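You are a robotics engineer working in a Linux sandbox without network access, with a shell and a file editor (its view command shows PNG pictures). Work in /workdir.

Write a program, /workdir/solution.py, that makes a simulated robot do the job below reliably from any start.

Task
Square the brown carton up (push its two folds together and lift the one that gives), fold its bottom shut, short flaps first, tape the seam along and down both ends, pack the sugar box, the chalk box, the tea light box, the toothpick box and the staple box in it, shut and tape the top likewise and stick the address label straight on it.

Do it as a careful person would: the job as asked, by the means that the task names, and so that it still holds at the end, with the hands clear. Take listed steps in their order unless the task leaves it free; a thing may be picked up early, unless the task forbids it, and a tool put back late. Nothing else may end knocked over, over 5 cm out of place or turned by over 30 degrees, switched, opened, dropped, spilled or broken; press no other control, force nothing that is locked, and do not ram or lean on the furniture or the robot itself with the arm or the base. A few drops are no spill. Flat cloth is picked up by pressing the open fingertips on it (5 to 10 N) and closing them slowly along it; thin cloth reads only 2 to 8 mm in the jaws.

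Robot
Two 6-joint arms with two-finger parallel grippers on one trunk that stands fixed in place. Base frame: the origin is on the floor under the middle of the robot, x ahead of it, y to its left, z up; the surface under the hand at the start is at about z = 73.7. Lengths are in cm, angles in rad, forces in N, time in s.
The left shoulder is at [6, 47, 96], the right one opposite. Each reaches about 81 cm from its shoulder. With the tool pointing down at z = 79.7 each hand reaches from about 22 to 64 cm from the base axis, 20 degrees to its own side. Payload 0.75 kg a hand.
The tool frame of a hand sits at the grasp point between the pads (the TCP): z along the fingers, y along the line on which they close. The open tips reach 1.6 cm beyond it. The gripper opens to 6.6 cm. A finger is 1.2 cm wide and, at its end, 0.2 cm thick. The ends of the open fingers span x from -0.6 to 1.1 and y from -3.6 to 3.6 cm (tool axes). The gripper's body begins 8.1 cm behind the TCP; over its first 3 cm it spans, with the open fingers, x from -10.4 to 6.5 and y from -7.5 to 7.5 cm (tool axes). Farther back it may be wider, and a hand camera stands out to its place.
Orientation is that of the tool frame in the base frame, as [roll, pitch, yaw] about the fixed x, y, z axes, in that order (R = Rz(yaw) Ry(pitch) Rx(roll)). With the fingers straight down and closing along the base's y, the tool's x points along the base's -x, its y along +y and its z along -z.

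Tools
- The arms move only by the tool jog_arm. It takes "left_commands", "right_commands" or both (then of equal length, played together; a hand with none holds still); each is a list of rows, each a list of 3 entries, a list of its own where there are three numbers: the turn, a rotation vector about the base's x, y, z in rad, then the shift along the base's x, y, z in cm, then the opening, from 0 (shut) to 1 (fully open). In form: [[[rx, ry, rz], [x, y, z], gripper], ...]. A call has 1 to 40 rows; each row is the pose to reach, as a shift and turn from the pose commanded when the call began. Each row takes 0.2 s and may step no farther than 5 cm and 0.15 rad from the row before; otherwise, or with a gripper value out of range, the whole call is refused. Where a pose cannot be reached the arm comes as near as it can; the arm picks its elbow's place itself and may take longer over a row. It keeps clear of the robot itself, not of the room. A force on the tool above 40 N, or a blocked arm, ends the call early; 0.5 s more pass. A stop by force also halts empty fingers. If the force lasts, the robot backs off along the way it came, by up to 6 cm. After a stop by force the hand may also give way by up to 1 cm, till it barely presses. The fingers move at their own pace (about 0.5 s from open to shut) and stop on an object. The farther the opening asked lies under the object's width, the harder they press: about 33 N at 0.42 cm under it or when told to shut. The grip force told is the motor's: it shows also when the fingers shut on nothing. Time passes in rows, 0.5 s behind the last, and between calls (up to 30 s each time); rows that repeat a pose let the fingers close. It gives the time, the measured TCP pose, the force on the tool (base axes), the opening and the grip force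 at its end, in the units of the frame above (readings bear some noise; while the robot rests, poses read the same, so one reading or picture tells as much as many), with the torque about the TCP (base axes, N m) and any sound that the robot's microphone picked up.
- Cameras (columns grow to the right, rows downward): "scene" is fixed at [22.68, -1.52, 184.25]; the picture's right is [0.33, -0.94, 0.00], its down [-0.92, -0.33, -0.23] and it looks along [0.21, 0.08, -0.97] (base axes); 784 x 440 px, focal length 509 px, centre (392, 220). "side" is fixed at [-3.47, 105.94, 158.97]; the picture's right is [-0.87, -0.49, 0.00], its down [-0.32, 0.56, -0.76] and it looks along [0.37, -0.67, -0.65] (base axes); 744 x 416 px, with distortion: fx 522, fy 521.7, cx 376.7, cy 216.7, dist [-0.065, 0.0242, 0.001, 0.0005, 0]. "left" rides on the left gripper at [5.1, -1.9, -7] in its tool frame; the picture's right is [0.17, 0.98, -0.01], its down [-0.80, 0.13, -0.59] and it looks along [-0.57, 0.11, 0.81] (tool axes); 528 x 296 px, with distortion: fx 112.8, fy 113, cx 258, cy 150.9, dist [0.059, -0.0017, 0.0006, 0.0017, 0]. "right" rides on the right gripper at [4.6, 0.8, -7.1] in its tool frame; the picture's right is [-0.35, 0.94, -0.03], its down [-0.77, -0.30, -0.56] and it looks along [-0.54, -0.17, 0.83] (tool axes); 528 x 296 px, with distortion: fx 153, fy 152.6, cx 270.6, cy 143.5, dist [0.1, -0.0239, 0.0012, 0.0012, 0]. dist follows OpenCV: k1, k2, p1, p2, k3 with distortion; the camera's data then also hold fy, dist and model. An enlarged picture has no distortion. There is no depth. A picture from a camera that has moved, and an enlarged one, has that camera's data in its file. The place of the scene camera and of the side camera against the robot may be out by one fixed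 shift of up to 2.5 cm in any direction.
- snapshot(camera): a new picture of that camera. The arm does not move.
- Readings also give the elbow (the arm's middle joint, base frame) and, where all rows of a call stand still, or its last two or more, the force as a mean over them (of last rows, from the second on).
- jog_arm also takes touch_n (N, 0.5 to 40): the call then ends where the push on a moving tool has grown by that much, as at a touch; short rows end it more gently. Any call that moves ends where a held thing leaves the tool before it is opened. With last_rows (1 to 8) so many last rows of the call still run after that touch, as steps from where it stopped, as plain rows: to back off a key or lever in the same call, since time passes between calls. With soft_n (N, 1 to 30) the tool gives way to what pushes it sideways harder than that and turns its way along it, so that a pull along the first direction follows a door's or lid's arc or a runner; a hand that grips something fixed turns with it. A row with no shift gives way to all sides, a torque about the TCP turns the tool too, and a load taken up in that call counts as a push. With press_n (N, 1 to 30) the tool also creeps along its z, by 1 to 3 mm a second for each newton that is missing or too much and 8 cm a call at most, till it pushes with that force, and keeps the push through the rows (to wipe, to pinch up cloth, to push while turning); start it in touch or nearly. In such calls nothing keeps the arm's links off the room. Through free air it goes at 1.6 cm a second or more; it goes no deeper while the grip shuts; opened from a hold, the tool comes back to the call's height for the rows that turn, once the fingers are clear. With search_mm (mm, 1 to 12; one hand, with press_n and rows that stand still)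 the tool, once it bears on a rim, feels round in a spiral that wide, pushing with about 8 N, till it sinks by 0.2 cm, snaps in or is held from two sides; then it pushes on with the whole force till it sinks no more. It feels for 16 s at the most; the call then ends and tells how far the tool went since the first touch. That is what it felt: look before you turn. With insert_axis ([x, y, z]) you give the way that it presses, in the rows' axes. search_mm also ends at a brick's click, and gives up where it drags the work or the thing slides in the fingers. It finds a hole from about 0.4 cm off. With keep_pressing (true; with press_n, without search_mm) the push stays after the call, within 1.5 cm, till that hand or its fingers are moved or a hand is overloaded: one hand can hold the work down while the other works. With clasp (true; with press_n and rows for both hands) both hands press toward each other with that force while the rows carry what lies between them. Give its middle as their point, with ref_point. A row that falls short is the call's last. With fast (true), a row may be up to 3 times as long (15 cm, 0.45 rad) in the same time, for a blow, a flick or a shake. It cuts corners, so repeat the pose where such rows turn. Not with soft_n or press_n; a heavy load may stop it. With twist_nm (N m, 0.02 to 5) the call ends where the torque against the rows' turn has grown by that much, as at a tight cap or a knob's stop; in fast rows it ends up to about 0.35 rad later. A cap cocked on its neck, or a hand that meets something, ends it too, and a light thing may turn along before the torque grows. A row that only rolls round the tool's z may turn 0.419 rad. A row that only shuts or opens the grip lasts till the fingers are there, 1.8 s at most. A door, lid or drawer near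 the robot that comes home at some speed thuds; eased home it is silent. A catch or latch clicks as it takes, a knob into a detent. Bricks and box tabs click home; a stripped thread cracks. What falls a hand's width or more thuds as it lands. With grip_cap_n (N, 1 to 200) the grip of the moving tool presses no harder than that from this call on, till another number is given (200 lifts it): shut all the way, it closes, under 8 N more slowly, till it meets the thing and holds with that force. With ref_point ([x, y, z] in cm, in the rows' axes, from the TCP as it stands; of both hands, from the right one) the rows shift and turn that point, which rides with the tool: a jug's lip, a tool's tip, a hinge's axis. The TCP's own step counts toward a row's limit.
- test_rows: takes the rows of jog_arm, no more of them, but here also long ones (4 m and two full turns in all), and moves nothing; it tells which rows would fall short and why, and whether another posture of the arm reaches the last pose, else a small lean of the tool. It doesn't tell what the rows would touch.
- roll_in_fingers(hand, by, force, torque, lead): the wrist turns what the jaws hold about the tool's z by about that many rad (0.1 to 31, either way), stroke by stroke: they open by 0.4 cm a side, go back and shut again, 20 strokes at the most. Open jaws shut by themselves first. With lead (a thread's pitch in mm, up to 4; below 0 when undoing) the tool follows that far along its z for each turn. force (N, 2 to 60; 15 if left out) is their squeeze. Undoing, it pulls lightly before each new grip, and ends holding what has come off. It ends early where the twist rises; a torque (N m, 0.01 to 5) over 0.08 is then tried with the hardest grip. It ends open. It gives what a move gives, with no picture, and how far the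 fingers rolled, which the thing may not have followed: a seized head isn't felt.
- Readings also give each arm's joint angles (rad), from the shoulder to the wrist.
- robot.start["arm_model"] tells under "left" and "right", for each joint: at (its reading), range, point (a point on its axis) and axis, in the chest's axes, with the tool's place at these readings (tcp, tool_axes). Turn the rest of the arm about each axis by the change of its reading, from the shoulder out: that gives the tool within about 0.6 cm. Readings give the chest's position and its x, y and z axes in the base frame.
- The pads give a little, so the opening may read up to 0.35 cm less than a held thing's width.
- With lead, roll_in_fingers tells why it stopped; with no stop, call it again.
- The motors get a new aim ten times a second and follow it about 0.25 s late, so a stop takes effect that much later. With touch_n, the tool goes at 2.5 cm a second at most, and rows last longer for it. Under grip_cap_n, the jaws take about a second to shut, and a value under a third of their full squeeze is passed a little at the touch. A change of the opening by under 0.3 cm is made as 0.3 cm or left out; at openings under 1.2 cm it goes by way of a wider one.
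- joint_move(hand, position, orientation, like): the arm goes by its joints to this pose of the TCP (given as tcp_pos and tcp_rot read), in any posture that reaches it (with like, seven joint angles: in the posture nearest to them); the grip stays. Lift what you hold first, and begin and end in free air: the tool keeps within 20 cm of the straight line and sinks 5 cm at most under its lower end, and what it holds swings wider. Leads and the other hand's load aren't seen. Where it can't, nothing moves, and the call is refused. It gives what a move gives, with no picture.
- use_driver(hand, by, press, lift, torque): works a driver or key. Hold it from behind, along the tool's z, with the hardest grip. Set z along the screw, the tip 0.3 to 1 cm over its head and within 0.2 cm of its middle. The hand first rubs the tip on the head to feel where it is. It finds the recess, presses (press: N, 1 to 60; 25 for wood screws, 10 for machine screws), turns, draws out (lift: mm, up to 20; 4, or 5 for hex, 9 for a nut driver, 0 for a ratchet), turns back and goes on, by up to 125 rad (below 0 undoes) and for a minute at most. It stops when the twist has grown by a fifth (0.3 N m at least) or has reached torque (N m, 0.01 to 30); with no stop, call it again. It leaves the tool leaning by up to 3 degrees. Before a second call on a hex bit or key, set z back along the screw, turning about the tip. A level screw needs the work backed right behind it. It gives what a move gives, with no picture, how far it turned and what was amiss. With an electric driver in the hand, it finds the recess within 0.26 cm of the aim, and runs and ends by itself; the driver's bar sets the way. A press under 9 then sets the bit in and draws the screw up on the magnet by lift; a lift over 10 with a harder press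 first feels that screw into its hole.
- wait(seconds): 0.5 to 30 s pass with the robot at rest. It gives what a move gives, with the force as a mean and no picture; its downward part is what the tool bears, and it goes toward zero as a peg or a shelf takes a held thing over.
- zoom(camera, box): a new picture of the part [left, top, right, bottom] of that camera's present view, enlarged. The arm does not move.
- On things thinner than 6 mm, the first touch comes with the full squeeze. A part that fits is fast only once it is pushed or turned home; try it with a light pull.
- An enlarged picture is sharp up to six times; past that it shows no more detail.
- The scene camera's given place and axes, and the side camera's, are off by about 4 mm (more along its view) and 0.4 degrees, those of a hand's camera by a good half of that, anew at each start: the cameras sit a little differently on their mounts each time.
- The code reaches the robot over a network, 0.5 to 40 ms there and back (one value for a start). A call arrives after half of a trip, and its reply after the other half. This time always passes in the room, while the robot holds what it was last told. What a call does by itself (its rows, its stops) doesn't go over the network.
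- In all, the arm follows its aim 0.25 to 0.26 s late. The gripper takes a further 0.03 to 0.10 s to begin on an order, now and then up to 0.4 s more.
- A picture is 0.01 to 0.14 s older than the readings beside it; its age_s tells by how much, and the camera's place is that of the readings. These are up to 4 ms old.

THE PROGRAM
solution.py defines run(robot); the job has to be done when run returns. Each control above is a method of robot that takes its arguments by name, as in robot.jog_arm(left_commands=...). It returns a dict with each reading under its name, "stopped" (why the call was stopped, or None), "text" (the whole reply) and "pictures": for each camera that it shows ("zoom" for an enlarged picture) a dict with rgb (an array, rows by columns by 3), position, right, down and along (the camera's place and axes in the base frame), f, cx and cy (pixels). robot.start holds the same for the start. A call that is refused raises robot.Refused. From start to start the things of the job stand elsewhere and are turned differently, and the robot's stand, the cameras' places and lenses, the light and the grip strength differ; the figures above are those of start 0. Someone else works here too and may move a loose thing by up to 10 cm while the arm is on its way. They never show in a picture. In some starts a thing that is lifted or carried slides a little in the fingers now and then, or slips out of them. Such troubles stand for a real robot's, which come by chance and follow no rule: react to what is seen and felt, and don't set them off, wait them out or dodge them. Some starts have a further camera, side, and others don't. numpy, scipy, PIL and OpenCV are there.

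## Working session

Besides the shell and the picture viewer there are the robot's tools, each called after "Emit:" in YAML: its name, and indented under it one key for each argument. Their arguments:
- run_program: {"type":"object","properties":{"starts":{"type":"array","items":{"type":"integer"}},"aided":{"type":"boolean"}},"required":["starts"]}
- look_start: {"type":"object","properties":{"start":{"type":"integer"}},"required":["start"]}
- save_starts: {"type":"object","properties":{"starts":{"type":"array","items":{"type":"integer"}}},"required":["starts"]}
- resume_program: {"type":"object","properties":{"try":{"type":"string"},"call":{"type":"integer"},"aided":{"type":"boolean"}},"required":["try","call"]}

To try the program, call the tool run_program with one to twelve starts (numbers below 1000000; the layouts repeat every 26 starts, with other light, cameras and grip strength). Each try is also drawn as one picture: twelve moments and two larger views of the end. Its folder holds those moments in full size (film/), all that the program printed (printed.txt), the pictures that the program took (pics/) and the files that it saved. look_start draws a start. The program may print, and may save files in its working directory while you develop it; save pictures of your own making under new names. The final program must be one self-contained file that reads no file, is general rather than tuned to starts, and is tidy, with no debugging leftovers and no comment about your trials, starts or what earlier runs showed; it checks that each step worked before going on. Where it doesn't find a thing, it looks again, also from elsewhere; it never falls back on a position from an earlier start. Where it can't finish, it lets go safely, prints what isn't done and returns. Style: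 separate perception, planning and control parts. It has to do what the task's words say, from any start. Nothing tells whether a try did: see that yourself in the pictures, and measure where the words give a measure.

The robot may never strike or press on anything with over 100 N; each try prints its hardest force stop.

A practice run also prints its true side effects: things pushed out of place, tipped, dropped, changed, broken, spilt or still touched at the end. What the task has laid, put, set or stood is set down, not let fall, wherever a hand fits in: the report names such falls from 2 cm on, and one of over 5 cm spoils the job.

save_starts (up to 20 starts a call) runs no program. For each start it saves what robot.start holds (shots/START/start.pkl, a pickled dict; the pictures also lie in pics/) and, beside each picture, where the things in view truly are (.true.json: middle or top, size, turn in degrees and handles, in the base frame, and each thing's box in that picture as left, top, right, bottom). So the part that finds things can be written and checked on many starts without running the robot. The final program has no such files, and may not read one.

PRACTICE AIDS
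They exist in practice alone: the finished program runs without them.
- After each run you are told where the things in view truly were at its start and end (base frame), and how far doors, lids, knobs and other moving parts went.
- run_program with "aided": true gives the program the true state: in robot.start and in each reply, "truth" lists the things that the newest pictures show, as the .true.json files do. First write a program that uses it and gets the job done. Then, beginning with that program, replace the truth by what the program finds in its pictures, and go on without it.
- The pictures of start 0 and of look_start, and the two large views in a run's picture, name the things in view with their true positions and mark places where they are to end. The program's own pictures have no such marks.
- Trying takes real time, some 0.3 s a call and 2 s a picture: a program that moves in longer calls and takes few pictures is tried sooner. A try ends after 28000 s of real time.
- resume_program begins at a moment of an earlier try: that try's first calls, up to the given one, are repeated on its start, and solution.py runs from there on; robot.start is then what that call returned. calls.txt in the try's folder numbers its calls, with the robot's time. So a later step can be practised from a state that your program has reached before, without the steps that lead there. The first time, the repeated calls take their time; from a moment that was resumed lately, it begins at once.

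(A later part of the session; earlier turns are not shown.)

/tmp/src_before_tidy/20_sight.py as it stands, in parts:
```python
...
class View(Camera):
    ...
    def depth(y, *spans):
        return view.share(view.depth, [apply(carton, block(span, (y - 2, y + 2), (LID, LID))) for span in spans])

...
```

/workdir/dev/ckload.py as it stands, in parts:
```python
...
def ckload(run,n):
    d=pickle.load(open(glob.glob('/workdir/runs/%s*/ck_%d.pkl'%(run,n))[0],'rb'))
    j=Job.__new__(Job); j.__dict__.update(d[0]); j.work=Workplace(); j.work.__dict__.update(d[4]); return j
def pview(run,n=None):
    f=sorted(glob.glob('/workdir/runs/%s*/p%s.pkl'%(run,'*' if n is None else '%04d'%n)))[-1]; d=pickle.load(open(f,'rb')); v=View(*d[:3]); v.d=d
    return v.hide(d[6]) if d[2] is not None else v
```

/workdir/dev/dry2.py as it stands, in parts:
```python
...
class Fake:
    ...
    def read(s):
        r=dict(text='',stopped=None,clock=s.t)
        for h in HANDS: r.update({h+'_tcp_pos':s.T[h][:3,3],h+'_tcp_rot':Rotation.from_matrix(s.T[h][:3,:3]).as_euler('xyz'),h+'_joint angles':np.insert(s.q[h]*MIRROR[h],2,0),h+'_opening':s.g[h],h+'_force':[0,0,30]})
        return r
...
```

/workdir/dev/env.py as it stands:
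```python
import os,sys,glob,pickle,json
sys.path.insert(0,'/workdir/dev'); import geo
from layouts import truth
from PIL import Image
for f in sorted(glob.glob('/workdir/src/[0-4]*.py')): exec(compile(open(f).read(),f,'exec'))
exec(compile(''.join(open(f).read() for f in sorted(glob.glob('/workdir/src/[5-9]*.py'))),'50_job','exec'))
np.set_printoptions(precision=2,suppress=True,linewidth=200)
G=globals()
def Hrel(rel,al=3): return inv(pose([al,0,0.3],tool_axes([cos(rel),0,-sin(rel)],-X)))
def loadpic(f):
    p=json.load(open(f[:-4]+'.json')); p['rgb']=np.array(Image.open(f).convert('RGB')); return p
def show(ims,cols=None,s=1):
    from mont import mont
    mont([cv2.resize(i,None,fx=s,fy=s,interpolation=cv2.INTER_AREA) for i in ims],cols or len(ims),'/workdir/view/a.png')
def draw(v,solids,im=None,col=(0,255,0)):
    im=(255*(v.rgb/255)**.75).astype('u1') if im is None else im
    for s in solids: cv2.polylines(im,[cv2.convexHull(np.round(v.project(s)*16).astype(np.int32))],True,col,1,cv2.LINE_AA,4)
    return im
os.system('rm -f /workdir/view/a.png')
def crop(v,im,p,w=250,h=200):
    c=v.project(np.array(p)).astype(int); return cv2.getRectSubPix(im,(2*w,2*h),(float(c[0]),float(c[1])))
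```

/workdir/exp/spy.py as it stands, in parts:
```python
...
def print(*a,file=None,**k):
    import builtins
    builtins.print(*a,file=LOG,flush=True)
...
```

```bash
cd /workdir && cat dev/ckload.py; cat src/20_sight.py
```

```text
exec(open('/workdir/dev/env.py').read())
def ckload(run,n):
    d=pickle.load(open(glob.glob('/workdir/runs/%s*/ck_%d.pkl'%(run,n))[0],'rb'))
    j=Job.__new__(Job); j.__dict__.update(d[0]); j.work=Workplace(); j.work.__dict__.update(d[4]); return j
def pview(run,n=None):
    f=sorted(glob.glob('/workdir/runs/%s*/p%s.pkl'%(run,'*' if n is None else '%04d'%n)))[-1]; d=pickle.load(open(f,'rb')); v=View(*d[:3]); v.d=d
    return v.hide(d[6]) if d[2] is not None else v


# ====================================================================================================
# Perception
# ====================================================================================================

HUES = {"red": (-14, 14), "orange": (17, 36), "yellow": (35, 60), "green": (85, 160), "blue": (200, 240)}


def ramp(values, low, high):
    return np.clip((values - low) / (high - low), 0, 1).astype(np.float32)


class Camera:
    def __init__(self, picture, correction):
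        self.position = apply(correction, picture["position"])
        self.axes = np.array([picture["right"], picture["down"], picture["along"]]) @ correction[:3, :3].T
        self.focal, self.centre = picture["f"], np.array([picture["cx"], picture["cy"]]) - 0.5

    def project(self, points):
        seen = (np.asarray(points) - self.position) @ self.axes.T
        return self.centre + self.focal * seen[..., :2] / np.maximum(seen[..., 2:], 1)


class View(Camera):
    """A picture with its camera, each pixel graded by how much it looks like each colour of the workplace."""

    def __init__(self, picture, correction=pose(), grey=None):
        super().__init__(picture, correction)
        self.rgb = cv2.GaussianBlur(picture["rgb"].astype(np.float32), (0, 0), 0.7)
        self.shape = self.rgb.shape[:2]
        self.open = picture["rgb"].any(axis=2).astype(np.float32)
        self.grey = self.table_grey() if grey is None else grey
        hue, depth, light = cv2.split(cv2.cvtColor(self.rgb / self.grey, cv2.COLOR_RGB2HSV))

        def tint(low, high, least, strength=depth):
            return ramp(np.abs(wrap(hue - (low + high) / 2)), (high - low) / 2 + 3, (high - low) / 2 - 1) \
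                * ramp(strength, least - 0.06, least + 0.06) * ramp(light, 0.2, 0.35)

        pale, under_glare = ramp(depth, 0.29, 0.19), depth * np.maximum(light, 1)
        self.light, self.depth = light, depth
        self.tinge = {name: tint(*span, 0.22, under_glare) for name, span in HUES.items()}
        self.colour = {"red": tint(*HUES["red"], 0.35, under_glare), "amber": tint(17, 58, 0.54),
                       "brown": tint(19, 44, 0.25, under_glare),
                       "white": pale * ramp(light, 1.2, 1.45), "dark": ramp(depth, 0.35, 0.25) * ramp(light, 0.75, 0.6),
                       "grey": ramp(depth, 0.35, 0.25) * ramp(light, 1.35, 0.75),
                       "table": pale * ramp(light, 0.6, 0.78) * ramp(light, 1.45, 1.2)}

    def table_grey(self):
        """The colour of the table top, which fills most of the space in front of the robot."""
        points = np.array([[x, y, 74.0] for x in range(28, 70) for y in range(-55, 55)])
        points = points[(points - self.position) @ self.axes[2] > 1]
        points = points[np.linalg.norm(points - self.position, axis=1) < 15 + 2 * (self.position[2] - 74)]
        columns, rows = self.project(points).round().astype(int).T
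        shown = (columns >= 0) & (columns < self.shape[1]) & (rows >= 0) & (rows < self.shape[0])
        pixels = self.rgb[rows[shown], columns[shown]] if shown.sum() > 30 else self.rgb.reshape(-1, 3)
        depth = np.ptp(pixels, axis=1) / (pixels.max(axis=1) + 1)
        pixels = pixels[depth <= max(0.25, np.percentile(depth, 10))] + 0.5
        light = pixels.mean(axis=1)
        grey = np.median(pixels[(light >= np.percentile(light, 40)) & (light <= np.percentile(light, 80))], axis=0)
        for _ in range(2):
            off = np.maximum(np.ptp(pixels / grey, axis=1) / 0.2, np.abs((pixels / grey).mean(axis=1) - 1) / 0.3)
            grey = np.median(pixels[off <= max(1, off.min())], axis=0)
        return grey

    def panels(self, colour, within=()):
        """Grades what is white, and also what is pale and ringed by a colour: a box's printed panel in the shade.

        Within the given solids, the ring may have gaps.
        """
        frame = (self.tinge[colour] > 0.5).astype(np.uint8)
        if (frame * self.paint(within)).any():
            cv2.fillConvexPoly(frame, cv2.convexHull(cv2.findNonZero(frame * self.paint(within))), 1)
        mirrored = np.vstack([frame[::-1], frame])  # closes a ring that the picture's upper edge cuts
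        ringed = ndimage.binary_fill_holes(mirrored)[len(frame):] * (1 - self.tinge[colour])
        return np.maximum(self.colour["white"], 0.8 * ringed * ramp(self.depth, 0.29, 0.19) * ramp(self.light, 0.7, 0.9))

    def paint(self, solids):
        """The pixels that convex solids cover."""
        mask = np.zeros(self.shape, np.uint8)
        for solid in solids:
            cv2.fillConvexPoly(mask, cv2.convexHull(np.round(self.project(solid) * 16).astype(np.int32)), 1, shift=4)
        return mask

    def hide(self, solids, margin=0.7):
        """Marks what lies behind these solids as unseen."""
        self.open = self.open * (1 - self.paint([(solid[:, None] + block(*[margin] * 3)).reshape(-1, 3) for solid in solids]))
        return self

    def share(self, grades, solids):
        return cv2.mean(grades, self.paint(solids))[0]

    def total(self, grades, solids):
        mask = self.paint(solids)
        return cv2.mean(grades, mask)[0] * cv2.countNonZero(mask)

    def plan(self, grades, z):
        """The grades as seen straight from above, on the cells of the table plan."""
        pixels = self.project(np.dstack([PLAN, np.full(PLAN.shape[:2], z)])).astype(np.float32)
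        return cv2.remap(grades, pixels[..., 0], pixels[..., 1], cv2.INTER_LINEAR)


CELL = 0.25
PLAN = np.dstack(np.meshgrid(np.arange(10, 90, CELL), np.arange(-80, 80, CELL)))


def outline_mask(solids, origin=PLAN[0, 0], shape=PLAN.shape[:2]):
    """The cells of a plan that convex solids cover."""
    mask = np.zeros(shape, np.uint8)
    for solid in solids:
        cv2.fillConvexPoly(mask, cv2.convexHull(np.round((solid[:, :2] - origin) / CELL * 16).astype(np.int32)), 1, shift=4)
    return mask


def stencil(solids, yaw):
    """The turned outline of solids round the middle cell of a small plan."""
    cells = int(np.linalg.norm(np.vstack(solids)[:, :2], axis=1).max() / CELL) + 2
    turned = [solid @ rz(np.radians(yaw)).T for solid in solids]
    return outline_mask(turned, -cells * CELL, (2 * cells + 1,) * 2).astype(np.float32)


def coverage(plan, solids, yaw):
    """For each cell, the mean of a plan under the solids if they stood there."""
    kernel = stencil(solids, yaw)
    return cv2.filter2D(plan, -1, kernel / kernel.sum(), borderType=cv2.BORDER_CONSTANT)


def search(parts, yaws):
    """The match, place and yaw at which all parts of a thing, each a plan of its colour and solids, match best."""
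    found = []
    for yaw in yaws:
        match = np.prod([np.maximum(coverage(plan, solids, yaw), 0) for plan, solids in parts], axis=0)
        cell = np.unravel_index(match.argmax(), match.shape)
        found.append((match[cell] ** (1 / len(parts)), *PLAN[cell], yaw))
    return max(found)


def climb(score, start, steps, rounds=2):
    """The numbers near the start that give the highest score."""
    best, steps = np.array(start, float), np.array(steps, float)
    for lap in range(rounds):
        simplex = np.vstack([np.zeros(len(best)), np.eye(len(best)) * (-0.5) ** lap])
        best = best + steps * optimize.minimize(lambda u: -score(*(best + u * steps)), simplex[0], method="Nelder-Mead",
                                                options={"initial_simplex": simplex, "xatol": 0.03, "fatol": np.inf}).x
    return best


def trace(view, own, other, solids, reach):
    """Finds the edge between two grades along the outline of solids, within so many cm.

    Returns a function that tells, for the same solids placed elsewhere, by how many cm their outline misses it.
    """
    corners, first, samples, normals = np.vstack(solids), 0, [], []
    pixels, mask, each = view.project(corners), view.paint(solids), np.eye(len(corners))
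    for solid in solids:
        hull = first + cv2.convexHull(view.project(solid).astype(np.float32), returnPoints=False)[:, 0]
        for a, b in zip(hull, np.roll(hull, -1)):
            count = int(np.linalg.norm(corners[b] - corners[a]) / 0.5 + 0.5)
            samples += [each[a] + (each[b] - each[a]) * (i + 0.5) / count for i in range(count)]
            normals += [unit((pixels[b] - pixels[a])[::-1] * [1, -1])] * count
        first += len(solid)
    samples, normals, steps = np.array(samples), np.array(normals), np.linspace(-1.3, 1.3, 53)
    points, scale = view.project(samples @ corners), view.focal / np.maximum((samples @ corners - view.position) @ view.axes[2],
                                                                             1)
    span = np.maximum(reach * scale, 5)

    def read(grades, offsets):
        where = (points[:, None] + offsets[..., None] * normals[:, None]).astype(np.float32)
        return cv2.remap(grades, where[..., 0], where[..., 1], cv2.INTER_LINEAR)

    inside, outside = (read(grades, span[:, None] * steps) * read(view.open, span[:, None] * steps) for grades in (own, other))
    step = ndimage.uniform_filter1d(inside, 6)[:, 3:-9] * ndimage.uniform_filter1d(outside, 6)[:, 10:-2]
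    best = (step * (1 - 0.3 * np.abs(steps[6:-6]))).argmax(axis=1)
    sure = (step.max(axis=1) > 0.3) & (read(mask, np.full((len(points), 1), 1.6))[:, 0] == 0)
    edge = points + (span * steps[6:-6][best])[:, None] * normals
    return lambda placed: (np.sum((view.project(samples @ np.vstack(placed)) - edge) * normals, axis=1) / scale)[sure]


def align(sightings, spread, reaches=(2.0, 1.0, 0.5)):
    """The numbers, each likely within its spread, for which outlines best follow the edges in the pictures.

    Each sighting is a view, the grades of a thing and of its background, and a function from the numbers to solids.
    Also returns how many cm of outline agree.
    """
    numbers, spread = np.zeros(len(spread)), np.asarray(spread, float)
    for reach in reaches:
        traces = [(trace(view, own, other, model(*numbers), reach), model) for view, own, other, model in sightings]

        def misses(trial):
            return np.concatenate([miss(model(*trial)) for miss, model in traces])

        def costs(trial):
            miss = misses(trial) / (0.3 * reach)
            return np.concatenate([np.sign(miss) * np.sqrt(np.log1p(miss ** 2)), 2 * trial / spread])

        numbers = optimize.least_squares(costs, numbers, x_scale=spread, xtol=1e-3, ftol=1e-4).x
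    return numbers, 0.5 * np.sum(np.abs(misses(numbers)) < 0.25)


def rim(x, y, width):
    """Four strips along the inside of a rectangle's edge."""
    return [block((s * x, s * (x - width)), y, 0) for s in (1, -1)] + [block(x, (s * y, s * (y - width)), 0) for s in (1, -1)]


def find_box(view, name, table, top, handled=False):
    """The pose of a box on the part of the plan marked in top: a white panel in a frame of the box's colour.

    A box that has been handled may show its plain underside instead.
    """
    (length, width, height), colour = BOXES[name]
    own, white = (view.plan(grades, table + height) * top for grades in (view.tinge[colour], view.panels(colour)))
    for panel, least in ((white, 0.42), (own, 0.7))[:1 + handled]:
        match, x, y, yaw = search([(own, rim(length / 2, width / 2, 0.5)), (panel, [block(length / 2 - 0.8, width / 2 - 0.8, 0)]),
                                   (1 - np.maximum(own, white), rim(length / 2 + 2, width / 2 + 2, 1))], range(0, 180, 10))
        if match > least:
            return fit_box(view, name, place(x, y, table + height / 2, yaw))
    return None


def fit_box(view, name, guess):
    own, corners = view.tinge[BOXES[name][1]], box_corners(name)
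    grades = 2 * own + np.maximum(1.5 * view.panels(BOXES[name][1], [apply(guess, 1.2 * corners)]), view.colour["dark"]) - 1

    def T(x, y, yaw):
        return pose(guess[:3, 3] + [x, y, 0], rz(np.radians(yaw)) @ guess[:3, :3])

    found = T(*climb(lambda *p: view.total(grades, [apply(T(*p), corners)]), [0, 0, 0], [0.6, 0.6, 6]))
    return found if view.share(own, [apply(found, corners)]) > 0.08 \
        and view.share(grades, [apply(found, corners)]) > 0.2 else None


def find_flat_carton(view, table, depth=0.001):
    plan = view.plan(view.colour["brown"] * (1 - view.colour["amber"]) * ramp(view.light, 0.6, 0.8), table + 1)
    match, x, y, yaw = search([(plan, [FLAT_CARTON]), (1 - plan, rim(15, 20.5, 2))], range(-90, 90, 5))
    return fit_flat_carton(view, place(x, y, table, yaw), depth) if match > 0.7 else None


def card_sighting(view, model):
    return view, view.colour["brown"], (1 - view.colour["brown"]) * ramp(view.light, 0.45, 0.65), model


def fit_flat_carton(view, guess, depth):
    """The flat carton's pose. Its size in the picture may tell its distance to be off by about depth."""
    ray = unit(guess[:3, 3] - view.position)

    def T(x, y, yaw, farther):
        return pose(farther * ray) @ guess @ place(x, y, 0, yaw)

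    found, agreed = align([card_sighting(view, lambda *p: moved(T(*p), FLAT_LAYERS))], [3, 3, 8, depth])
    return T(*found) if agreed > 50 else None


def fit_carton(view, guess, shape, spread=()):
    """The pose of the opened carton near a guess, and the further numbers that its shape takes. None if it isn't there."""
    rest, grades = [0] * len(spread), (2 * view.colour["brown"] - view.colour["amber"] - 1) * view.open
    solids = shape(*rest)
    x, y, yaw = climb(lambda x, y, yaw: view.total(grades, moved(guess @ place(x, y, 0, yaw), solids)), [0, 0, 0], [3, 3, 8], 1)
    rough = guess @ place(x, y, 0, yaw)
    sighting = card_sighting(view, lambda x, y, yaw, *more: moved(rough @ place(x, y, 0, yaw), shape(*more)))
    (x, y, yaw, *more), agreed = align([sighting], [2, 2, 6, *spread])
    found = rough @ place(x, y, 0, yaw)
    enough = 12 if travel_time(found, guess, 1.5, 4) < 1 else 25
    card = (view.colour["brown"] - 4 * view.colour["table"] * (1 - view.colour["brown"])) * view.open
    return (found, more) if agreed > enough and view.total(card, moved(found, shape(*more))) > 0 else None


def fit_arm(hand, looks, flat):
    """The errors of an arm's joint zeros, base and camera mount, from its postures and views of the flat carton."""
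    def errors(*p):
        return np.radians(p[:6]), pose(SHOULDER[hand]) @ nudged(*p[6:12]) @ pose(-SHOULDER[hand]), nudged(*p[12:])

    def model(q):
        def solids(*p):
            zero, base, mount = errors(*p)
            return moved(forward(hand, q)[0] @ inv(base @ forward(hand, q + zero)[0] @ mount) @ flat, FLAT_LAYERS)
        return solids

    spread = [1.5, 1.5, 1.5, 4, 2, 4] + [2] * 3 + [0.5] * 3 + [0.2] * 3 + [0.3] * 3
    found, agreed = align([card_sighting(view, model(q)) for q, view in looks], spread, (5, 3, 1.5, 0.7, 0.5))
    return errors(*found) if agreed > 45 * len(looks) else None


def find_gun(view, table):
    red, amber = (view.plan(view.colour[kind], table + 5) for kind in ("red", "amber"))
    match, x, y, yaw = search([(red, [GUN_HANDLE]), (red, [GUN_HUB]), (np.maximum(red, amber), [GUN_ROLL])], range(-180, 180, 6))
    return fit_lying_gun(view, place(x, y, table + GUN_HEIGHT, yaw)) if match > 0.6 else None


def gun_match(view):
    """A function that tells how well the picture shows the tape gun at a pose."""
    red = 2 * view.colour["red"] + view.colour["dark"] - 1
    roll = red + 2 * view.colour["amber"]
    return lambda T: 2 * view.total(red, [apply(T, GUN_HANDLE)]) + view.total(roll, [apply(T, GUN_ROLL)])


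def fit_lying_gun(view, guess):
    match, middle = gun_match(view), pose([9, 0, 0])

    def T(x, y, yaw):
        return guess @ middle @ place(x, y, 0, yaw) @ inv(middle)

    found = T(*climb(lambda *p: match(T(*p)), [0, 0, 0], [0.6, 0.6, 4]))
    return found if view.share(view.colour["red"], moved(found, [GUN_HANDLE, GUN_HUB])) > 0.6 else None


def fit_held_gun(view, tool, hold):
    """The tool's pose in the frame of the gun, which may have swung and slid in the fingers. None if it isn't seen."""
    red = (2 * view.colour["red"] - 0.7) * view.open
    tape = red + (2 * view.colour["amber"] + 0.3 * view.colour["brown"]) * view.open
    per_cm = view.focal / np.linalg.norm(tool[:3, 3] - view.position)

    def held(swing, twist, along, deeper):
        return pose(hold[:3, 3] + [0.7 * along, 0, 0.3 * deeper], rot(Y, 12 * swing) @ rot(Z, twist) @ hold[:3, :3])

    def match(*slip):
        gun = tool @ inv(held(*slip))
        plated = apply(inv(gun), view.position)[2] < 0
        shown = 1 - plated * view.paint([apply(gun, GUN_PLATE)])
        return (view.total(red, [apply(gun, GUN_HANDLE)]) + view.total(tape * shown,
                                                                       moved(gun, [GUN_ROLL, GUN_ROLLER]))) / per_cm ** 2

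    start = max(([swing, 0, 0, 0] for swing in np.arange(-3, 2.1, 0.5)), key=lambda slip: match(*slip))
    slip = climb(lambda *slip: match(*slip) - 0.5 * np.dot(slip, slip), start, [0.3, 0.5, 0.5, 0.5])
    return held(*slip) if match(*slip) > 20 else None


def find_label(view, table):
    """The label on its feeder: white, with nothing white round it, and grey on all sides but the free end."""
    white, grey = (view.plan(grades, table + LABEL_HEIGHT) for grades in (view.colour["white"], view.colour["grey"] * view.open))
    sides = [block((-4, 5), (4.4 * s, 5.6 * s), 0) for s in (1, -1)] + [block((6.3 * s, 7.3 * s), 3.5, 0) for s in (1, -1)]
    match, x, y, yaw = search([(white, [LABEL])] * 3 + [(grey, sides[:3])] + [(1 - white, [side]) for side in sides],
                              range(-84, 90, 6))
    return fit_label(view, place(x, y, table + LABEL_HEIGHT, yaw)) if match > 0.8 else None


def fit_label(view, guess):
    grades = 2 * view.colour["white"] - 0.7
    x, y, yaw = climb(lambda x, y, yaw: view.total(grades, [apply(guess @ place(x, y, 0, yaw), LABEL)]), [0, 0, 0], [0.6, 0.6, 4])
    found = guess @ place(x, y, 0, yaw)
    return found if view.share(view.colour["white"], [apply(found, LABEL)]) > 0.4 else None


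def tape_contrast(view, carton):
    """By how much the seam is deeper in colour than the flaps beside it, or shinier, where that is least."""
    def lead(grades, y):
        strips = [apply(carton, block(span, (y - 2, y + 2), (LID, LID))) for span in (1.2, (-6.5, -4), (4, 6.5))]
        return view.share(grades, strips[:1]) - view.share(grades, strips[1:])

    return min(max(lead(view.depth, y), lead(np.log(view.light + 0.01), y)) for y in (-7, 0, 7))


def box_showing(view, name, box):
    """How much of the place where a box's top should be shows anything but brown card."""
    top = box_corners(name)[1::2] * [0.8, 0.8, 1]
    return view.share(np.maximum(1 - view.colour["brown"], view.colour["amber"]), [apply(box, top)])


def largest_patch(mask):
    parts = ndimage.label(cv2.morphologyEx(mask.astype(np.uint8), cv2.MORPH_OPEN, np.ones((7, 7))))[0]
    return parts == np.bincount(parts[parts > 0], minlength=2)[1:].argmax() + 1


def find_table(view, table, things):
    """The cells of the plan that lie on the table top, parts of which the things on it may cut off."""
    lit = (view.plan(view.colour["table"] * (view.light > 0.75), table) > 0.5) & (PLAN[..., 0] > 18)
    covered = cv2.dilate(view.plan(view.paint(things), table), np.ones((13, 13))) > 0
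    return outline_mask([PLAN[largest_patch(lit | covered) > covered]])


def find_sign(view, table, top):
    """A block over the instruction sign, if one stands at the back of the table."""
    white = ndimage.binary_fill_holes(view.plan(view.colour["white"], table) * top * (PLAN[..., 0] > 55) > 0.3)
    cells = PLAN[largest_patch(white)].astype(np.float32)
    if len(cells) * CELL ** 2 < 80:
        return []
    yaw = wrap(cv2.minAreaRect(cells)[2], 90)
    back, along = (cells @ rz(np.radians(yaw))[:2, :2]).T
    foot = along[back < back.min() + 3]
    return [apply(place(0, 0, table, yaw) @ pose(back.min() * X, rot(Y, 22)), block((0, 8), (foot.min(), foot.max()), (0, 26)))]


class Sight:
    """Takes the pictures."""

    def __init__(self, robot, arms):
        self.robot, self.arms, self.picture, self.correction = robot, arms, robot.start["pictures"]["scene"], pose()
        self.grey = View(self.picture).grey
        self.frames = both(lambda hand: [0, 0, *robot.start["pictures"][hand]["rgb"].shape[1::-1]])

    def from_hand(self, hand):
        return View(self.robot.zoom(camera=hand, box=self.frames[hand])["pictures"]["zoom"], self.arms.camera_correction(hand))

    def look(self, points, margin=5.0, detail=0.12):
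        """A scene view of the points and a margin, with so many cm to a pixel at most, pieced together if need be."""
        camera, size = Camera(self.picture, self.correction), np.array(self.picture["rgb"].shape[1::-1])
        points = np.vstack(points)
        per_cm, pixels = camera.focal / np.linalg.norm(points.mean(axis=0) - camera.position), camera.project(points)
        low = np.clip(pixels.min(axis=0) - margin * per_cm, 0, size - 20)
        high = np.clip(pixels.max(axis=0) + margin * per_cm, low + 20, size)
        scale = np.clip(max(1 / (per_cm * detail), np.min(size / (high - low + 5))), 1, 6)
        tile, extent = np.round(size / scale), tuple(np.ceil((high - low) * scale).astype(int).tolist())
        centre = (camera.centre + 0.5 - low) * scale
        whole = dict(self.picture, rgb=np.zeros((*extent[::-1], 3), np.uint8), f=camera.focal * scale, cx=centre[0], cy=centre[1])
        counts = np.ceil((high - low) / (tile - 3)).astype(int)
        for index in np.ndindex(*counts):
            corner = np.clip(np.round(low + (high - low) * (np.array(index) + 0.5) / counts - tile / 2), 0, size - tile)
            part = self.robot.zoom(camera="scene", box=[int(edge) for edge in (*corner, *(corner + tile))])["pictures"]["zoom"]
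            k = whole["f"] / part["f"]
            onto = [[k, 0, whole["cx"] - 0.5 - k * (part["cx"] - 0.5)], [0, k, whole["cy"] - 0.5 - k * (part["cy"] - 0.5)]]
            cv2.warpAffine(np.ascontiguousarray(part["rgb"]), np.array(onto), extent, whole["rgb"],
                           borderMode=cv2.BORDER_TRANSPARENT)
        return View(whole, self.correction, self.grey).hide(self.arms.solids())
```

```bash
cd /workdir && ls runs/148_start1034/*.pkl | tail -8; cat dev/env.py; cat > /tmp/a.py <<'E'
exec(open('/workdir/dev/ckload.py').read())
j=ckload('148_start1034',271)
v=pview('148_start1034',301)
print([k for k in v.d[3]] if isinstance(v.d[3],dict) else v.d[3])
im=v.rgb.astype(np.uint8)
b=(np.dstack([v.colour['brown']]*3)*255).astype(np.uint8)
a=(np.dstack([v.colour['amber']]*3)*255).astype(np.uint8)
show([im,b,a])
E
python3 /tmp/a.py
```

```text
runs/148_start1034/p0261.pkl
runs/148_start1034/p0270.pkl
runs/148_start1034/p0271.pkl
runs/148_start1034/p0273.pkl
runs/148_start1034/p0286.pkl
runs/148_start1034/p0301.pkl
runs/148_start1034/p0308.pkl
runs/148_start1034/p0315.pkl
import os,sys,glob,pickle,json
sys.path.insert(0,'/workdir/dev'); import geo
from layouts import truth
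from PIL import Image
for f in sorted(glob.glob('/workdir/src/[0-4]*.py')): exec(compile(open(f).read(),f,'exec'))
exec(compile(''.join(open(f).read() for f in sorted(glob.glob('/workdir/src/[5-9]*.py'))),'50_job','exec'))
np.set_printoptions(precision=2,suppress=True,linewidth=200)
G=globals()
def Hrel(rel,al=3): return inv(pose([al,0,0.3],tool_axes([cos(rel),0,-sin(rel)],-X)))
def loadpic(f):
    p=json.load(open(f[:-4]+'.json')); p['rgb']=np.array(Image.open(f).convert('RGB')); return p
def show(ims,cols=None,s=1):
    from mont import mont
    mont([cv2.resize(i,None,fx=s,fy=s,interpolation=cv2.INTER_AREA) for i in ims],cols or len(ims),'/workdir/view/a.png')
def draw(v,solids,im=None,col=(0,255,0)):
    im=(255*(v.rgb/255)**.75).astype('u1') if im is None else im
    for s in solids: cv2.polylines(im,[cv2.convexHull(np.round(v.project(s)*16).astype(np.int32))],True,col,1,cv2.LINE_AA,4)
    return im
os.system('rm -f /workdir/view/a.png')
def crop(v,im,p,w=250,h=200):
    c=v.project(np.array(p)).astype(int); return cv2.getRectSubPix(im,(2*w,2*h),(float(c[0]),float(c[1])))
['brown carton', 'sugar box', 'brown carton inside', 'chalk box', 'tea light box', 'toothpick box', 'staple box', 'address label', 'brown carton back bottom flap', 'brown carton front bottom flap', 'brown carton left bottom flap', 'brown carton right bottom flap', 'brown carton back wall', 'brown carton left wall', 'brown carton back top flap', 'brown carton front top flap', 'brown carton left top flap', 'leaflet', 'red tape gun', 'label feeder', 'brown carton right wall', 'brown carton right top flap']
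```

View /workdir/view/a.png

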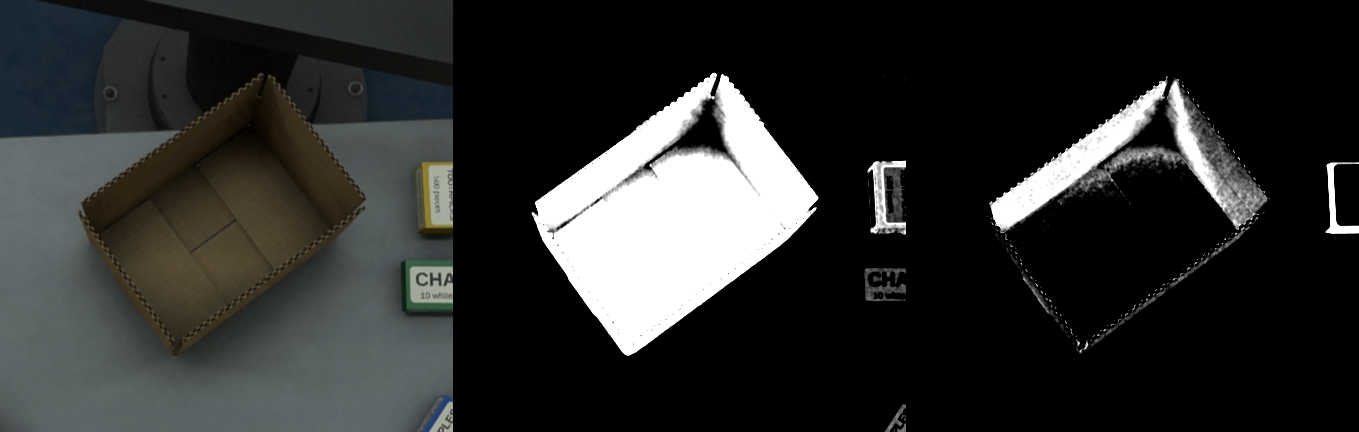

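```bash
cd /workdir && cat exp/spy.py; cat exp/m2.py; grep -n "amber" src/*.py | cut -c1-170; ls runs | awk -F_ '{print $1}' | sort -n | uniq | tail -20 | tr '\n' ' '
```

```text
import pickle, os, glob, traceback, sys, time
from PIL import Image
np.set_printoptions(precision=1, suppress=True, linewidth=160)
LOG=open('log.txt','a'); FAKE=os.getcwd()=='/tmp/dry'
def log(*a): print(*(('%.1f'%x if isinstance(x,float) else x) for x in a),file=LOG,flush=True)
class Spy:
    def __init__(s,robot):
        s.r,s.start,s.Refused,s.n,s.truth,s.k=robot,robot.start,robot.Refused,0,{},0; s.note(robot.start); s.job=None
    def note(s,r):
        s.fresh={t['name']:t for t in r.get('truth',[])}; last=s.__dict__.setdefault('last',{}); A=s.job.arms if s.__dict__.get('job') else None
        for n in (*BOXES,'red tape gun','brown carton','label feeder'):
            if n in s.fresh and A and 'left_tcp_pos' in r:
                p=np.array(s.fresh[n]['centre']); d=min(np.linalg.norm(p-r[h+'_tcp_pos']) for h in HANDS); far=d>(5 if n in BOXES else 20)
                rel=apply(inv(pose(r['left_tcp_pos'],Rotation.from_euler('xyz',r['left_tcp_rot']).as_matrix())),p); held=n in BOXES and d<4 and r['left_finger_force']>5 and r['left_opening']>2
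                if n in last:
                    q,f,rl,hl=last[n]
                    if far and f and np.linalg.norm(p-q)>1.5 and (n not in BOXES or n in s.job.work.boxes) and not any(x.name=='set_box_aside' and 'blend' in (x.line or '') for x in traceback.extract_stack()): log('MOVED#%d'%s.n,n,q,p)
                    if held and hl and np.linalg.norm(rel-rl)>1.8: log('SLID#%d'%s.n,n,rel-rl)
                last[n]=(p,far,rel,held)
        s.truth.update(s.fresh)
    def __getattr__(s,name):
        def call(**k):
            r=getattr(s.r,name)(**k); s.n+=1; s.note(r)
            if name in('jog_arm','joint_move','wait') and s.job:
                A=s.job.arms; A.reading=r; o=['#%d'%s.n]
                for h in HANDS:
                    if h+'_commands' in k: o+=[h[0],A.tip(h),'e',A.tip(h)-apply(A.aim[h],TIP),'F',np.round(r[h+'_force']).astype(int),'o',r[h+'_opening']]
                log(*o,*(['R',s.job.roller()] if s.__dict__.get('gunlog') and 'right_commands' in k else []),s.state())
                ex=[l for l in r['text'].split('\n') if not l.startswith(('clock','left_','right_','chest','left joints','right joints','stops so far','stopped in'))]
                if ex or r['stopped']: log('  !%d'%s.n,(r['stopped'] or '')[:90],*ex,*([np.round(A.joints(h)-A.zero[h],2).tolist() for h in HANDS] if 'out of' in r['text'] else []))
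            return r
        return call
    def state(s):
        c=s.fresh.get('brown carton')
        a={''.join(w[0] for w in n.split()[2:4]):t['now'] for n,t in s.fresh.items() if 'now' in t}
        t=s.fresh.get('address label')
        if t and c and t['centre'][2]>c['centre'][2]+4 and np.linalg.norm(np.subtract(t['centre'],c['centre']))<20: return '| L%s %d t%d C%s %d'%(np.array(t['centre']),t['yaw'],t['tilt'],np.array(c['centre']),c['yaw']+90)
        return '| '+' '.join('%s%.0f'%kv for kv in sorted(a.items()) if abs(kv[1])>1.5 and kv[0] not in('bw','rw'))+(' C%s %d %d'%(np.array(c['centre']),c['yaw'],c['tilt']) if c else '')
def keep(v,name,solids=()):
    SPY.k+=1; im=np.ascontiguousarray((255*(v.rgb/255)**.75).astype('u1'))
    for s in solids: cv2.polylines(im,[cv2.convexHull(np.round(v.project(s)*16).astype(np.int32))],True,(0,255,0),1,cv2.LINE_AA,4)
    Image.fromarray(im).save('v%04d_%s.png'%(SPY.n,name))
_View=View.__init__
def _v(s,picture,correction=pose(),grey=None):
    _View(s,picture,correction,grey)
    if SPY.job is not None:
        SPY.view=s; pickle.dump((picture,correction.copy(),grey,dict(SPY.truth),dict(SPY.fresh),{k:v for k,v in SPY.job.arms.reading.items() if k!='pictures'},SPY.job.arms.solids(),both(SPY.job.arms.pose)),open('p%04d.pkl'%SPY.n,'wb'))
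View.__init__=_v
_fc=fit_carton
def fit_carton(view,guess,shape,spread=()):
    r=_fc(view,guess,shape,spread); keep(view,'carton',moved(r[0],shape(*r[1])) if r else moved(guess,shape(*[0]*len(spread))))
    if r:
        c=SPY.fresh.get('brown carton'); D=inv(guess)@r[0]; e=''
        if c and SPY.job.carton is not None: E=inv(r[0])@place(*c['centre'],c['yaw']+90); e='err %.1f %.1f %.0f'%(E[0,3]-7.7*np.sign(E[0,3]),E[1,3],wrap(heading(E[:3,0]),180))
        if apart(guess,r[0])>3.5 or c and SPY.job.carton is not None and abs(r[0][2,3]-SPY.job.work.table)>3 and np.hypot(abs(E[0,3])-7.7,E[1,3])>1.4: log('  fit#%d'%SPY.n,D[:2,3],'%.0f'%heading(D[:3,0]),np.round(r[1]).astype(int),e,SPY.state().split(' C')[0])
    else: log('  fit#%d None'%SPY.n,SPY.state())
    return r
def side(name,p,size=45):
    if 'side' not in SPY.cams: return
    C=SPY.cams['side']; d=np.asarray(p)-C['position']; z=d@C['along']; u,v=C['cx']+C['f']*d@C['right']/z,C['cy']+C['f']*d@C['down']/z; h=C['f']*size/z/2
    im=SPY.zoom(camera='side',box=[int(max(0,u-h)),int(max(0,v-h)),int(min(744,u+h)),int(min(416,v+h))])['pictures']['zoom']['rgb']; m=(im.shape[1]-520)//2
    Image.fromarray((255*(im[:,m:m+520]/255)**.7).astype('u1')).save('v%04d_%s.png'%(SPY.n,name))
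def ck(name):
    j=SPY.job; strip=lambda o:{k:v for k,v in o.__dict__.items() if k not in('robot','arms','sight','r','job','start','Refused','view','overview','work')}
    a=strip(j.arms); a['reading']={k:v for k,v in a['reading'].items() if k!='pictures'}
    pickle.dump((strip(j),a,strip(j.sight),strip(SPY),j.work.__dict__),open('ck_%d.pkl'%SPY.n,'wb')); log('CK',name,SPY.n,'t=%d'%j.arms.reading['clock'])
def begin(robot,at=None):
    global SPY
    SPY=Spy(robot)
    if at is None:
        SPY.cams={k:{a:b for a,b in v.items() if a!='rgb'} for k,v in robot.start['pictures'].items()}; SPY.t0=dict(SPY.truth); SPY.job=Job(SPY); return SPY.job
    j,a,s=Job.__new__(Job),Arms.__new__(Arms),Sight.__new__(Sight)
    j.work=Workplace()
    for o,d in zip((j,a,s,SPY,j.work),pickle.load(open(glob.glob('/workdir/runs/%s*/ck_%d.pkl'%at)[0],'rb'))): o.__dict__.update(d)
    j.robot=a.robot=s.robot=SPY; s.arms=a; j.overview=None; j.arms,j.sight,SPY.job=a,s,j; return j
def run(robot):
    try: main(robot)
    except Exception: log('FAIL',[(f.name,f.lineno) for f in traceback.extract_tb(sys.exc_info()[2])][2:9],traceback.format_exc().strip().split("\n")[-1])
def handpic(h,name,box=None):
    im=SPY.zoom(camera=h,box=box or SPY.job.sight.frames[h])['pictures']['zoom']['rgb']; Image.fromarray((255*(im/255)**.7).astype('u1')).save('v%04d_%s.png'%(SPY.n,name))
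def true_gun():
    t=SPY.fresh.get('red tape gun'); j=SPY.job
    if t is None or 'handles' not in t: return None
    R0=(j.arms.pose('right')@inv(j.gun_hold))[:3,:3]
    def res(x):
        R=Rotation.from_rotvec(x[:3]).as_matrix()@R0; p=x[3:]; h=np.hypot(R[0,0],R[1,0])
        return np.r_[p-t['handles'][0],p+R@[9.35,1.75,0]-t['centre'],wrap(heading(R[:,0])-t['yaw'])*0.1*h*(h>0.4),0.1*(np.degrees(np.arccos(R[2,2]))-t['tilt']),0.7*(np.abs(R[2])@[30.7,12.5,5.8]-np.diff(t['foot_top_z'])),x[:3]*0.05]
    x=optimize.least_squares(res,np.r_[0,0,0,t['handles'][0]]).x
    return pose(x[3:],Rotation.from_rotvec(x[:3]).as_matrix()@R0)
def holdtext(H): return '%s rel%.0f tw%.0f ca%.0f'%(H[:3,3],np.degrees(np.arctan2(-H[2,2],H[0,2])),np.degrees(H[0,1]),np.degrees(H[2,1]))
def gunlog():
    G=true_gun(); j=SPY.job; c=SPY.fresh.get('brown carton')
    if G is None: return 'no gun'
    K=j.carton
    if c: K=min((place(*c['centre'],c['yaw']+90)@pose(7.7*X)@place(0,0,0,a) for a in(0,180)),key=lambda T:abs(wrap(heading(T[:3,0])-45))) if j.foot>7 else K
    Q=inv(K)@G
    return 'G%s R%s ln%.0f'%(holdtext(inv(G)@j.arms.pose('right')),apply(Q,ROLLER),np.degrees(np.arctan2(-Q[1,0],-Q[2,0])))
_fh=fit_held_gun
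def fit_held_gun(view,tool,hold):
    r=_fh(view,tool,hold); keep(view,'gun',moved(tool@inv(hold if r is None else r),[GUN_HANDLE,GUN_ROLL,GUN_ROLLER])); G=true_gun()
    if r is None or G is not None and (np.linalg.norm(apply(G,ROLLER)-apply(tool@inv(r),ROLLER))>1.1 or apart(r,TAPING_HOLD)>1.3): log('  held#%d'%SPY.n,None if r is None else holdtext(r).split(' tw')[0],gunlog().split(' R')[0])
    return r
def lab(name,size=30):
    j=SPY.job; side(name,j.arms.tip('right'),size); t=SPY.fresh.get('address label')
    if t is None: j.sight.look(j.work.carton); t=SPY.fresh.get('address label')
    if t: log(name,'#%d'%SPY.n,'tool',apply(inv(j.arms.pose('right')),t['centre']),'C',apply(inv(j.carton),t['centre']),'yaw %.0f tilt %d'%(wrap(t['yaw']-heading(j.carton[:3,0])),t['tilt']),t['foot_top_z'],t['size'],'o',j.arms.opening('right'))
    else: log(name,'unseen')

_pf=Job.push_folds
def _pf2(s,st,steps):
    w=_pf(s,st,steps)
    if steps[-1][0]<50: log('w',w)
    return w
Job.push_folds=_pf2

def print(*a,file=None,**k):
    import builtins
    builtins.print(*a,file=LOG,flush=True)
_st,_ro=Job.stick,Job.roll
def _ro2(s,*a,**k):
    r=_ro(s,*a,**k); SPY.__dict__.setdefault('rips',[]).append(('-r' if k.get('speed')!=2.5 else '_R')[r]); return r
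def _st2(s,*a):
    SPY.rips=[]
    try: return _st(s,*a)
    finally: log(''.join(SPY.rips))
Job.stick,Job.roll=_st2,_ro2

_sc=Job.see_carton
def _sc2(s,f):
    r=_sc(s,f); who=traceback.extract_stack()[-2].name
    if who.startswith('fold') and (r[1]<45 and r[3]<45 or abs(r[1]-25)<20 or 'long' in who and min(r[::2])<40): log(np.round(r).astype(int),' '.join(x for x in SPY.state().split(' C')[0].split()[1:] if x[1]=='bt'[s.foot<7]))
    return r
Job.see_carton=_sc2

def legs():
    j=SPY.job; j.see_carton(SHUT); K=j.carton; ims=[]
    for h in HANDS:
        s=SIDE[h]; c=apply(K,[0,s*10.9,0]); j.arms.gap[h]=FULL_OPENING
        Ts=[pose(c-9*R[:,2],R@rot(Y,22)) for R in (tool_axes(K[:3,:3]@rot(Z,a)@[0,-s*cos(e),-sin(e)],b*Z) for e in(40,52) for a in(0,20,-20,40,-40) for b in(1,-1))]
        T=next((T for T in Ts if handy(h,T) and clearance([T],6.6,j.work.solids())>1.5),None)
        if T is None: continue
        j.travel(**{h:[T]}); j.arms.call('wait',seconds=.5); v=j.sight.from_hand(h); j.park()
        P=np.array([[x,s*10.9,z] for z in np.arange(7,-7,-.08) for x in np.arange(-5,5,.08)]); uv=v.project(apply(K,P)).reshape(175,125,2).astype('f4')
        im=cv2.remap((255*(v.rgb/255)**.6).astype('u1'),uv[...,0],uv[...,1],1); im[np.round(np.arange(1.75,13)/.08).astype(int),:6]=255; ims.append(im)
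    Image.fromarray(np.hstack(ims)).save('v%04d_legs.png'%SPY.n)
_tc,_bs,_al,_fl=tape_contrast,box_showing,align,fit_label
def tape_contrast(*a):
    r=_tc(*a)
    if r<0.11: log('LOW tape %.2f #%d'%(r,SPY.n))
    return r
def box_showing(v,n,b):
    r=_bs(v,n,b)
    if r<0.25: log('LOW show %s %.2f #%d'%(n,r,SPY.n))
    return r
def align(s,spread,*a):
    r=_al(s,spread,*a); lim=58*len(s) if len(s)>1 else 70 if spread[0]==3 else 28
    if r[1]<lim: log('LOW agreed %d/%d #%d'%(r[1],lim,SPY.n))
    return r
def fit_label(v,g):
    r=_fl(v,g); s=0 if r is None else v.share(v.colour['white'],[apply(r,LABEL)])
    if s<0.55: log('LOW label %.2f #%d'%(s,SPY.n))
    return r
_rfb,_tb=Job.reach_for_box,Job.take_box
def _rfb2(self,name,limits):
    SPY.reaches+=1
    if SPY.reaches>1: log('LOW relook',name,'#%d'%SPY.n)
    return _rfb(self,name,limits)
def _tb2(self,name,**k):
    SPY.reaches=0; return _tb(self,name,**k)
Job.reach_for_box,Job.take_box=_rfb2,_tb2
def steps(j,start=0):
    for n,f in list(STEPS.items())[start:]: f(j); ck(f.__name__)
    t=SPY.truth.get('address label'); keep(j.look_over_table(),'end')
    if t: log('label',apply(inv(j.carton),t['centre']),wrap(t['yaw']-SPY.truth['brown carton']['yaw'],90),t['foot_top_z'])
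def main(robot): steps(begin(robot)); legs()
src/20_sight.py:43:        self.colour = {"red": tint(*HUES["red"], 0.35, under_glare), "amber": tint(17, 58, 0.54),
src/20_sight.py:233:    plan = view.plan(view.colour["brown"] * (1 - view.colour["amber"]) * ramp(view.light, 0.6, 0.8), table + 1)
src/20_sight.py:255:    rest, grades = [0] * len(spread), (2 * view.colour["brown"] - view.colour["amber"] - 1) * view.open
src/20_sight.py:284:    red, amber = (view.plan(view.colour[kind], table + 5) for kind in ("red", "amber"))
src/20_sight.py:285:    match, x, y, yaw = search([(red, [GUN_HANDLE]), (red, [GUN_HUB]), (np.maximum(red, amber), [GUN_ROLL])], range(-180, 180, 6))
src/20_sight.py:292:    roll = red + 2 * view.colour["amber"]
src/20_sight.py:309:    tape = red + (2 * view.colour["amber"] + 0.3 * view.colour["brown"]) * view.open
src/20_sight.py:355:    return view.share(np.maximum(1 - view.colour["brown"], view.colour["amber"]), [apply(box, top)])
124 125 126 127 128 129 130 131 132 138 139 140 141 142 143 144 145 146 147 148 
```

```bash
cd /workdir && cat src/15_things.py; cat > /tmp/a.py <<'E'
exec(open('/workdir/dev/ckload.py').read())
v=pview('148_start1034',301)
for k,t in v.d[4].items():
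    if 'carton' in k: print({a:b for a,b in t.items() if a in('name','centre','yaw','tilt','now','size')})
m=(v.colour['amber']>0.5)
m[:,380:]=0
print(np.percentile(v.light[m],[5,50,95,99]), np.percentile(v.depth[m],[5,50,95]), v.grey)
m=(v.colour['amber']>0.5); m[:,:400]=0
print(np.percentile(v.light[m],[5,50,95]), np.percentile(v.depth[m],[5,50,95]))
E
python3 /tmp/a.py; ls runs/14[4-8]*/v*_carton.png | wc -l
```

```text
# ====================================================================================================
# The things of the job
# ====================================================================================================

# Boxes have their frame in their middle, x along their length.
BOXES = {"sugar box": ((10.5, 5.0, 3.6), "orange"), "tea light box": ((8.2, 4.2, 3.4), "red"),
         "toothpick box": ((7.0, 4.8, 3.4), "yellow"), "chalk box": ((8.8, 5.2, 2.2), "green"),
         "staple box": ((6.6, 4.0, 2.6), "blue")}

# The tape gun has its frame in the handle's middle, x toward the roller and z away from the side plate.
GUN_HEIGHT, GUN_MIDDLE, ROLLER, ROLLER_RADIUS = 2.9, pose([9.35, 1.75, 0]), np.array([23.55, -3.35, 0.0]), 1.15
GUN_BOSS = np.array([13.0, 2.5, 2.4])
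GUN_HANDLE, GUN_ROLL = block((-6, 6.9), 1.05, 1.6), drum(GUN_BOSS, 5.5, (-2.4, 2.4))
GUN_HUB, GUN_ROLLER = drum(GUN_BOSS, 3.75, (2.4,)), drum(ROLLER, ROLLER_RADIUS, (-2.6, 2.6))
GUN_PLATE = np.array([[x, y, -2.75] for x, y in ((6, -1.2), (6, 1.2), (13, 5.5), (24, -2.3), (24, -4.4))])
GUN_BLOCKS = [block((-6, 6), 1.1, 1.6), block((6, 8), 1.3, 2.9), block((18, 24.7), (-4.5, 1), 2.9),
              *(apply(place(*GUN_BOSS[:2], 0, yaw), block(5.4, 2.2, 2.9)) for yaw in range(0, 180, 45))]

# The label's frame is in its middle, x from its free end into the feeder.
LABEL, LABEL_HEIGHT, FEEDER = block(5.7, 3.8, 0.0), 7.55, block((-2.6, 7.7), 6.3, (-7.5, -0.1))
LABEL_END = block((-5.7, -2.6), 3.8, (-0.4, 0.1))

# The carton's frame is in its middle, y along the seam and z toward the flaps that are being worked on.
HALF_WIDTH, HALF_LENGTH, LONG_HINGE, SHORT_HINGE, FLAP, BOARD = 7.5, 10.5, 5.05, 4.65, 7.6, 0.4
LID = LONG_HINGE + BOARD / 2
OPEN, FOLDED, SHUT = (0, -8, 0, -8), (50, 85, 50, 85), (90, 90, 90, 90)  # angles of the four flaps
FLAT_CARTON = block(12.7, 17.8, (0.0, 1.3))
FLAT_LAYERS = [block(12.7, (-3, 17.8), (0, 0.4)), block(12.3, (-17.8, -3), (0.25, 0.65)),
               block(12.3, (3, 17.8), (0.6, 1.0)), block(12.7, (-17.8, 3), (0.9, 1.3))]

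# The gripper's rail, body, bracket, camera and wrist in the tool frame, and the platform that the arms stand on.
HAND_BODY = [block(1.8, 7.5, (-10, -7.6)), block(3.2, 4, (-10, -7.6)), block((-10.6, 1.5), 2.5, (-14, -10)),
             block((3.9, 6.8), 2.7, (-9, -6.7)), block(3, 3, (-23, -14))]
PLATFORM = block((-20, 17.5), 62, (60, 83.6))
ARM_MOUNTS = [block(9.5, 9.5, (-12.4, 4)) + SHOULDER[hand] for hand in HANDS]


def hand_solids(gap):
    finger = block(1, (0, 1), (-7.6, 1.6)) * np.tile([[3.3, 3.0, 1], [0.85, 0.25, 1]], (4, 1)) + [0.25, gap / 2, 0]
    return [finger, finger * [1, -1, 1], *HAND_BODY]


def arm_solids(hand, q, gap):
    T, elbow, wrist = forward(hand, q)
    links = [apply(pose(elbow, tool_axes(end - elbow, rz(q[0]) @ Y)), block(3.5, 3, (-3, 32))) for end in (SHOULDER[hand], wrist)]
    return moved(T, hand_solids(gap)) + links


def box_corners(name):
    return block(*np.array(BOXES[name][0]) / 2)


def carton_panels(upper=(0, 0, 0, 0), lower=True, shear=0.0):
    """Walls and flaps of the opened carton. upper: how far the flaps at +x, +y, -x and -y are folded in, in degrees."""
    panels = []
    for side, angle in enumerate(upper):
        out, half, hinge = (HALF_LENGTH, HALF_WIDTH, SHORT_HINGE) if side % 2 else (HALF_WIDTH, HALF_LENGTH, LONG_HINGE)
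        wall = block((out, out + BOARD), half + BOARD / 2, (-hinge - FLAP * lower, hinge))
        flap = apply(pose([out, 0, hinge], ry(-np.radians(angle))), block((0, BOARD), half - 0.3, (0, FLAP)))
        panels += [panel @ rz(side * np.pi / 2).T @ [[cos(shear), sin(shear), 0], [0, 1, 0], [0, 0, 1]] for panel in (wall, flap)]
    return panels
{'name': 'brown carton', 'centre': [43.4, 6.6, 79.1], 'size': [21.0, 10.1, 0.4], 'yaw': -41.0, 'tilt': 90}
{'name': 'brown carton inside', 'size': [19.8, 13.8], 'yaw': -41.0}
[0.3  0.47 0.57 0.62] [0.55 0.61 0.74] [88.58 96.45 96.01]
[0.41 1.51 1.61] [0.57 0.65 0.87]
569
```

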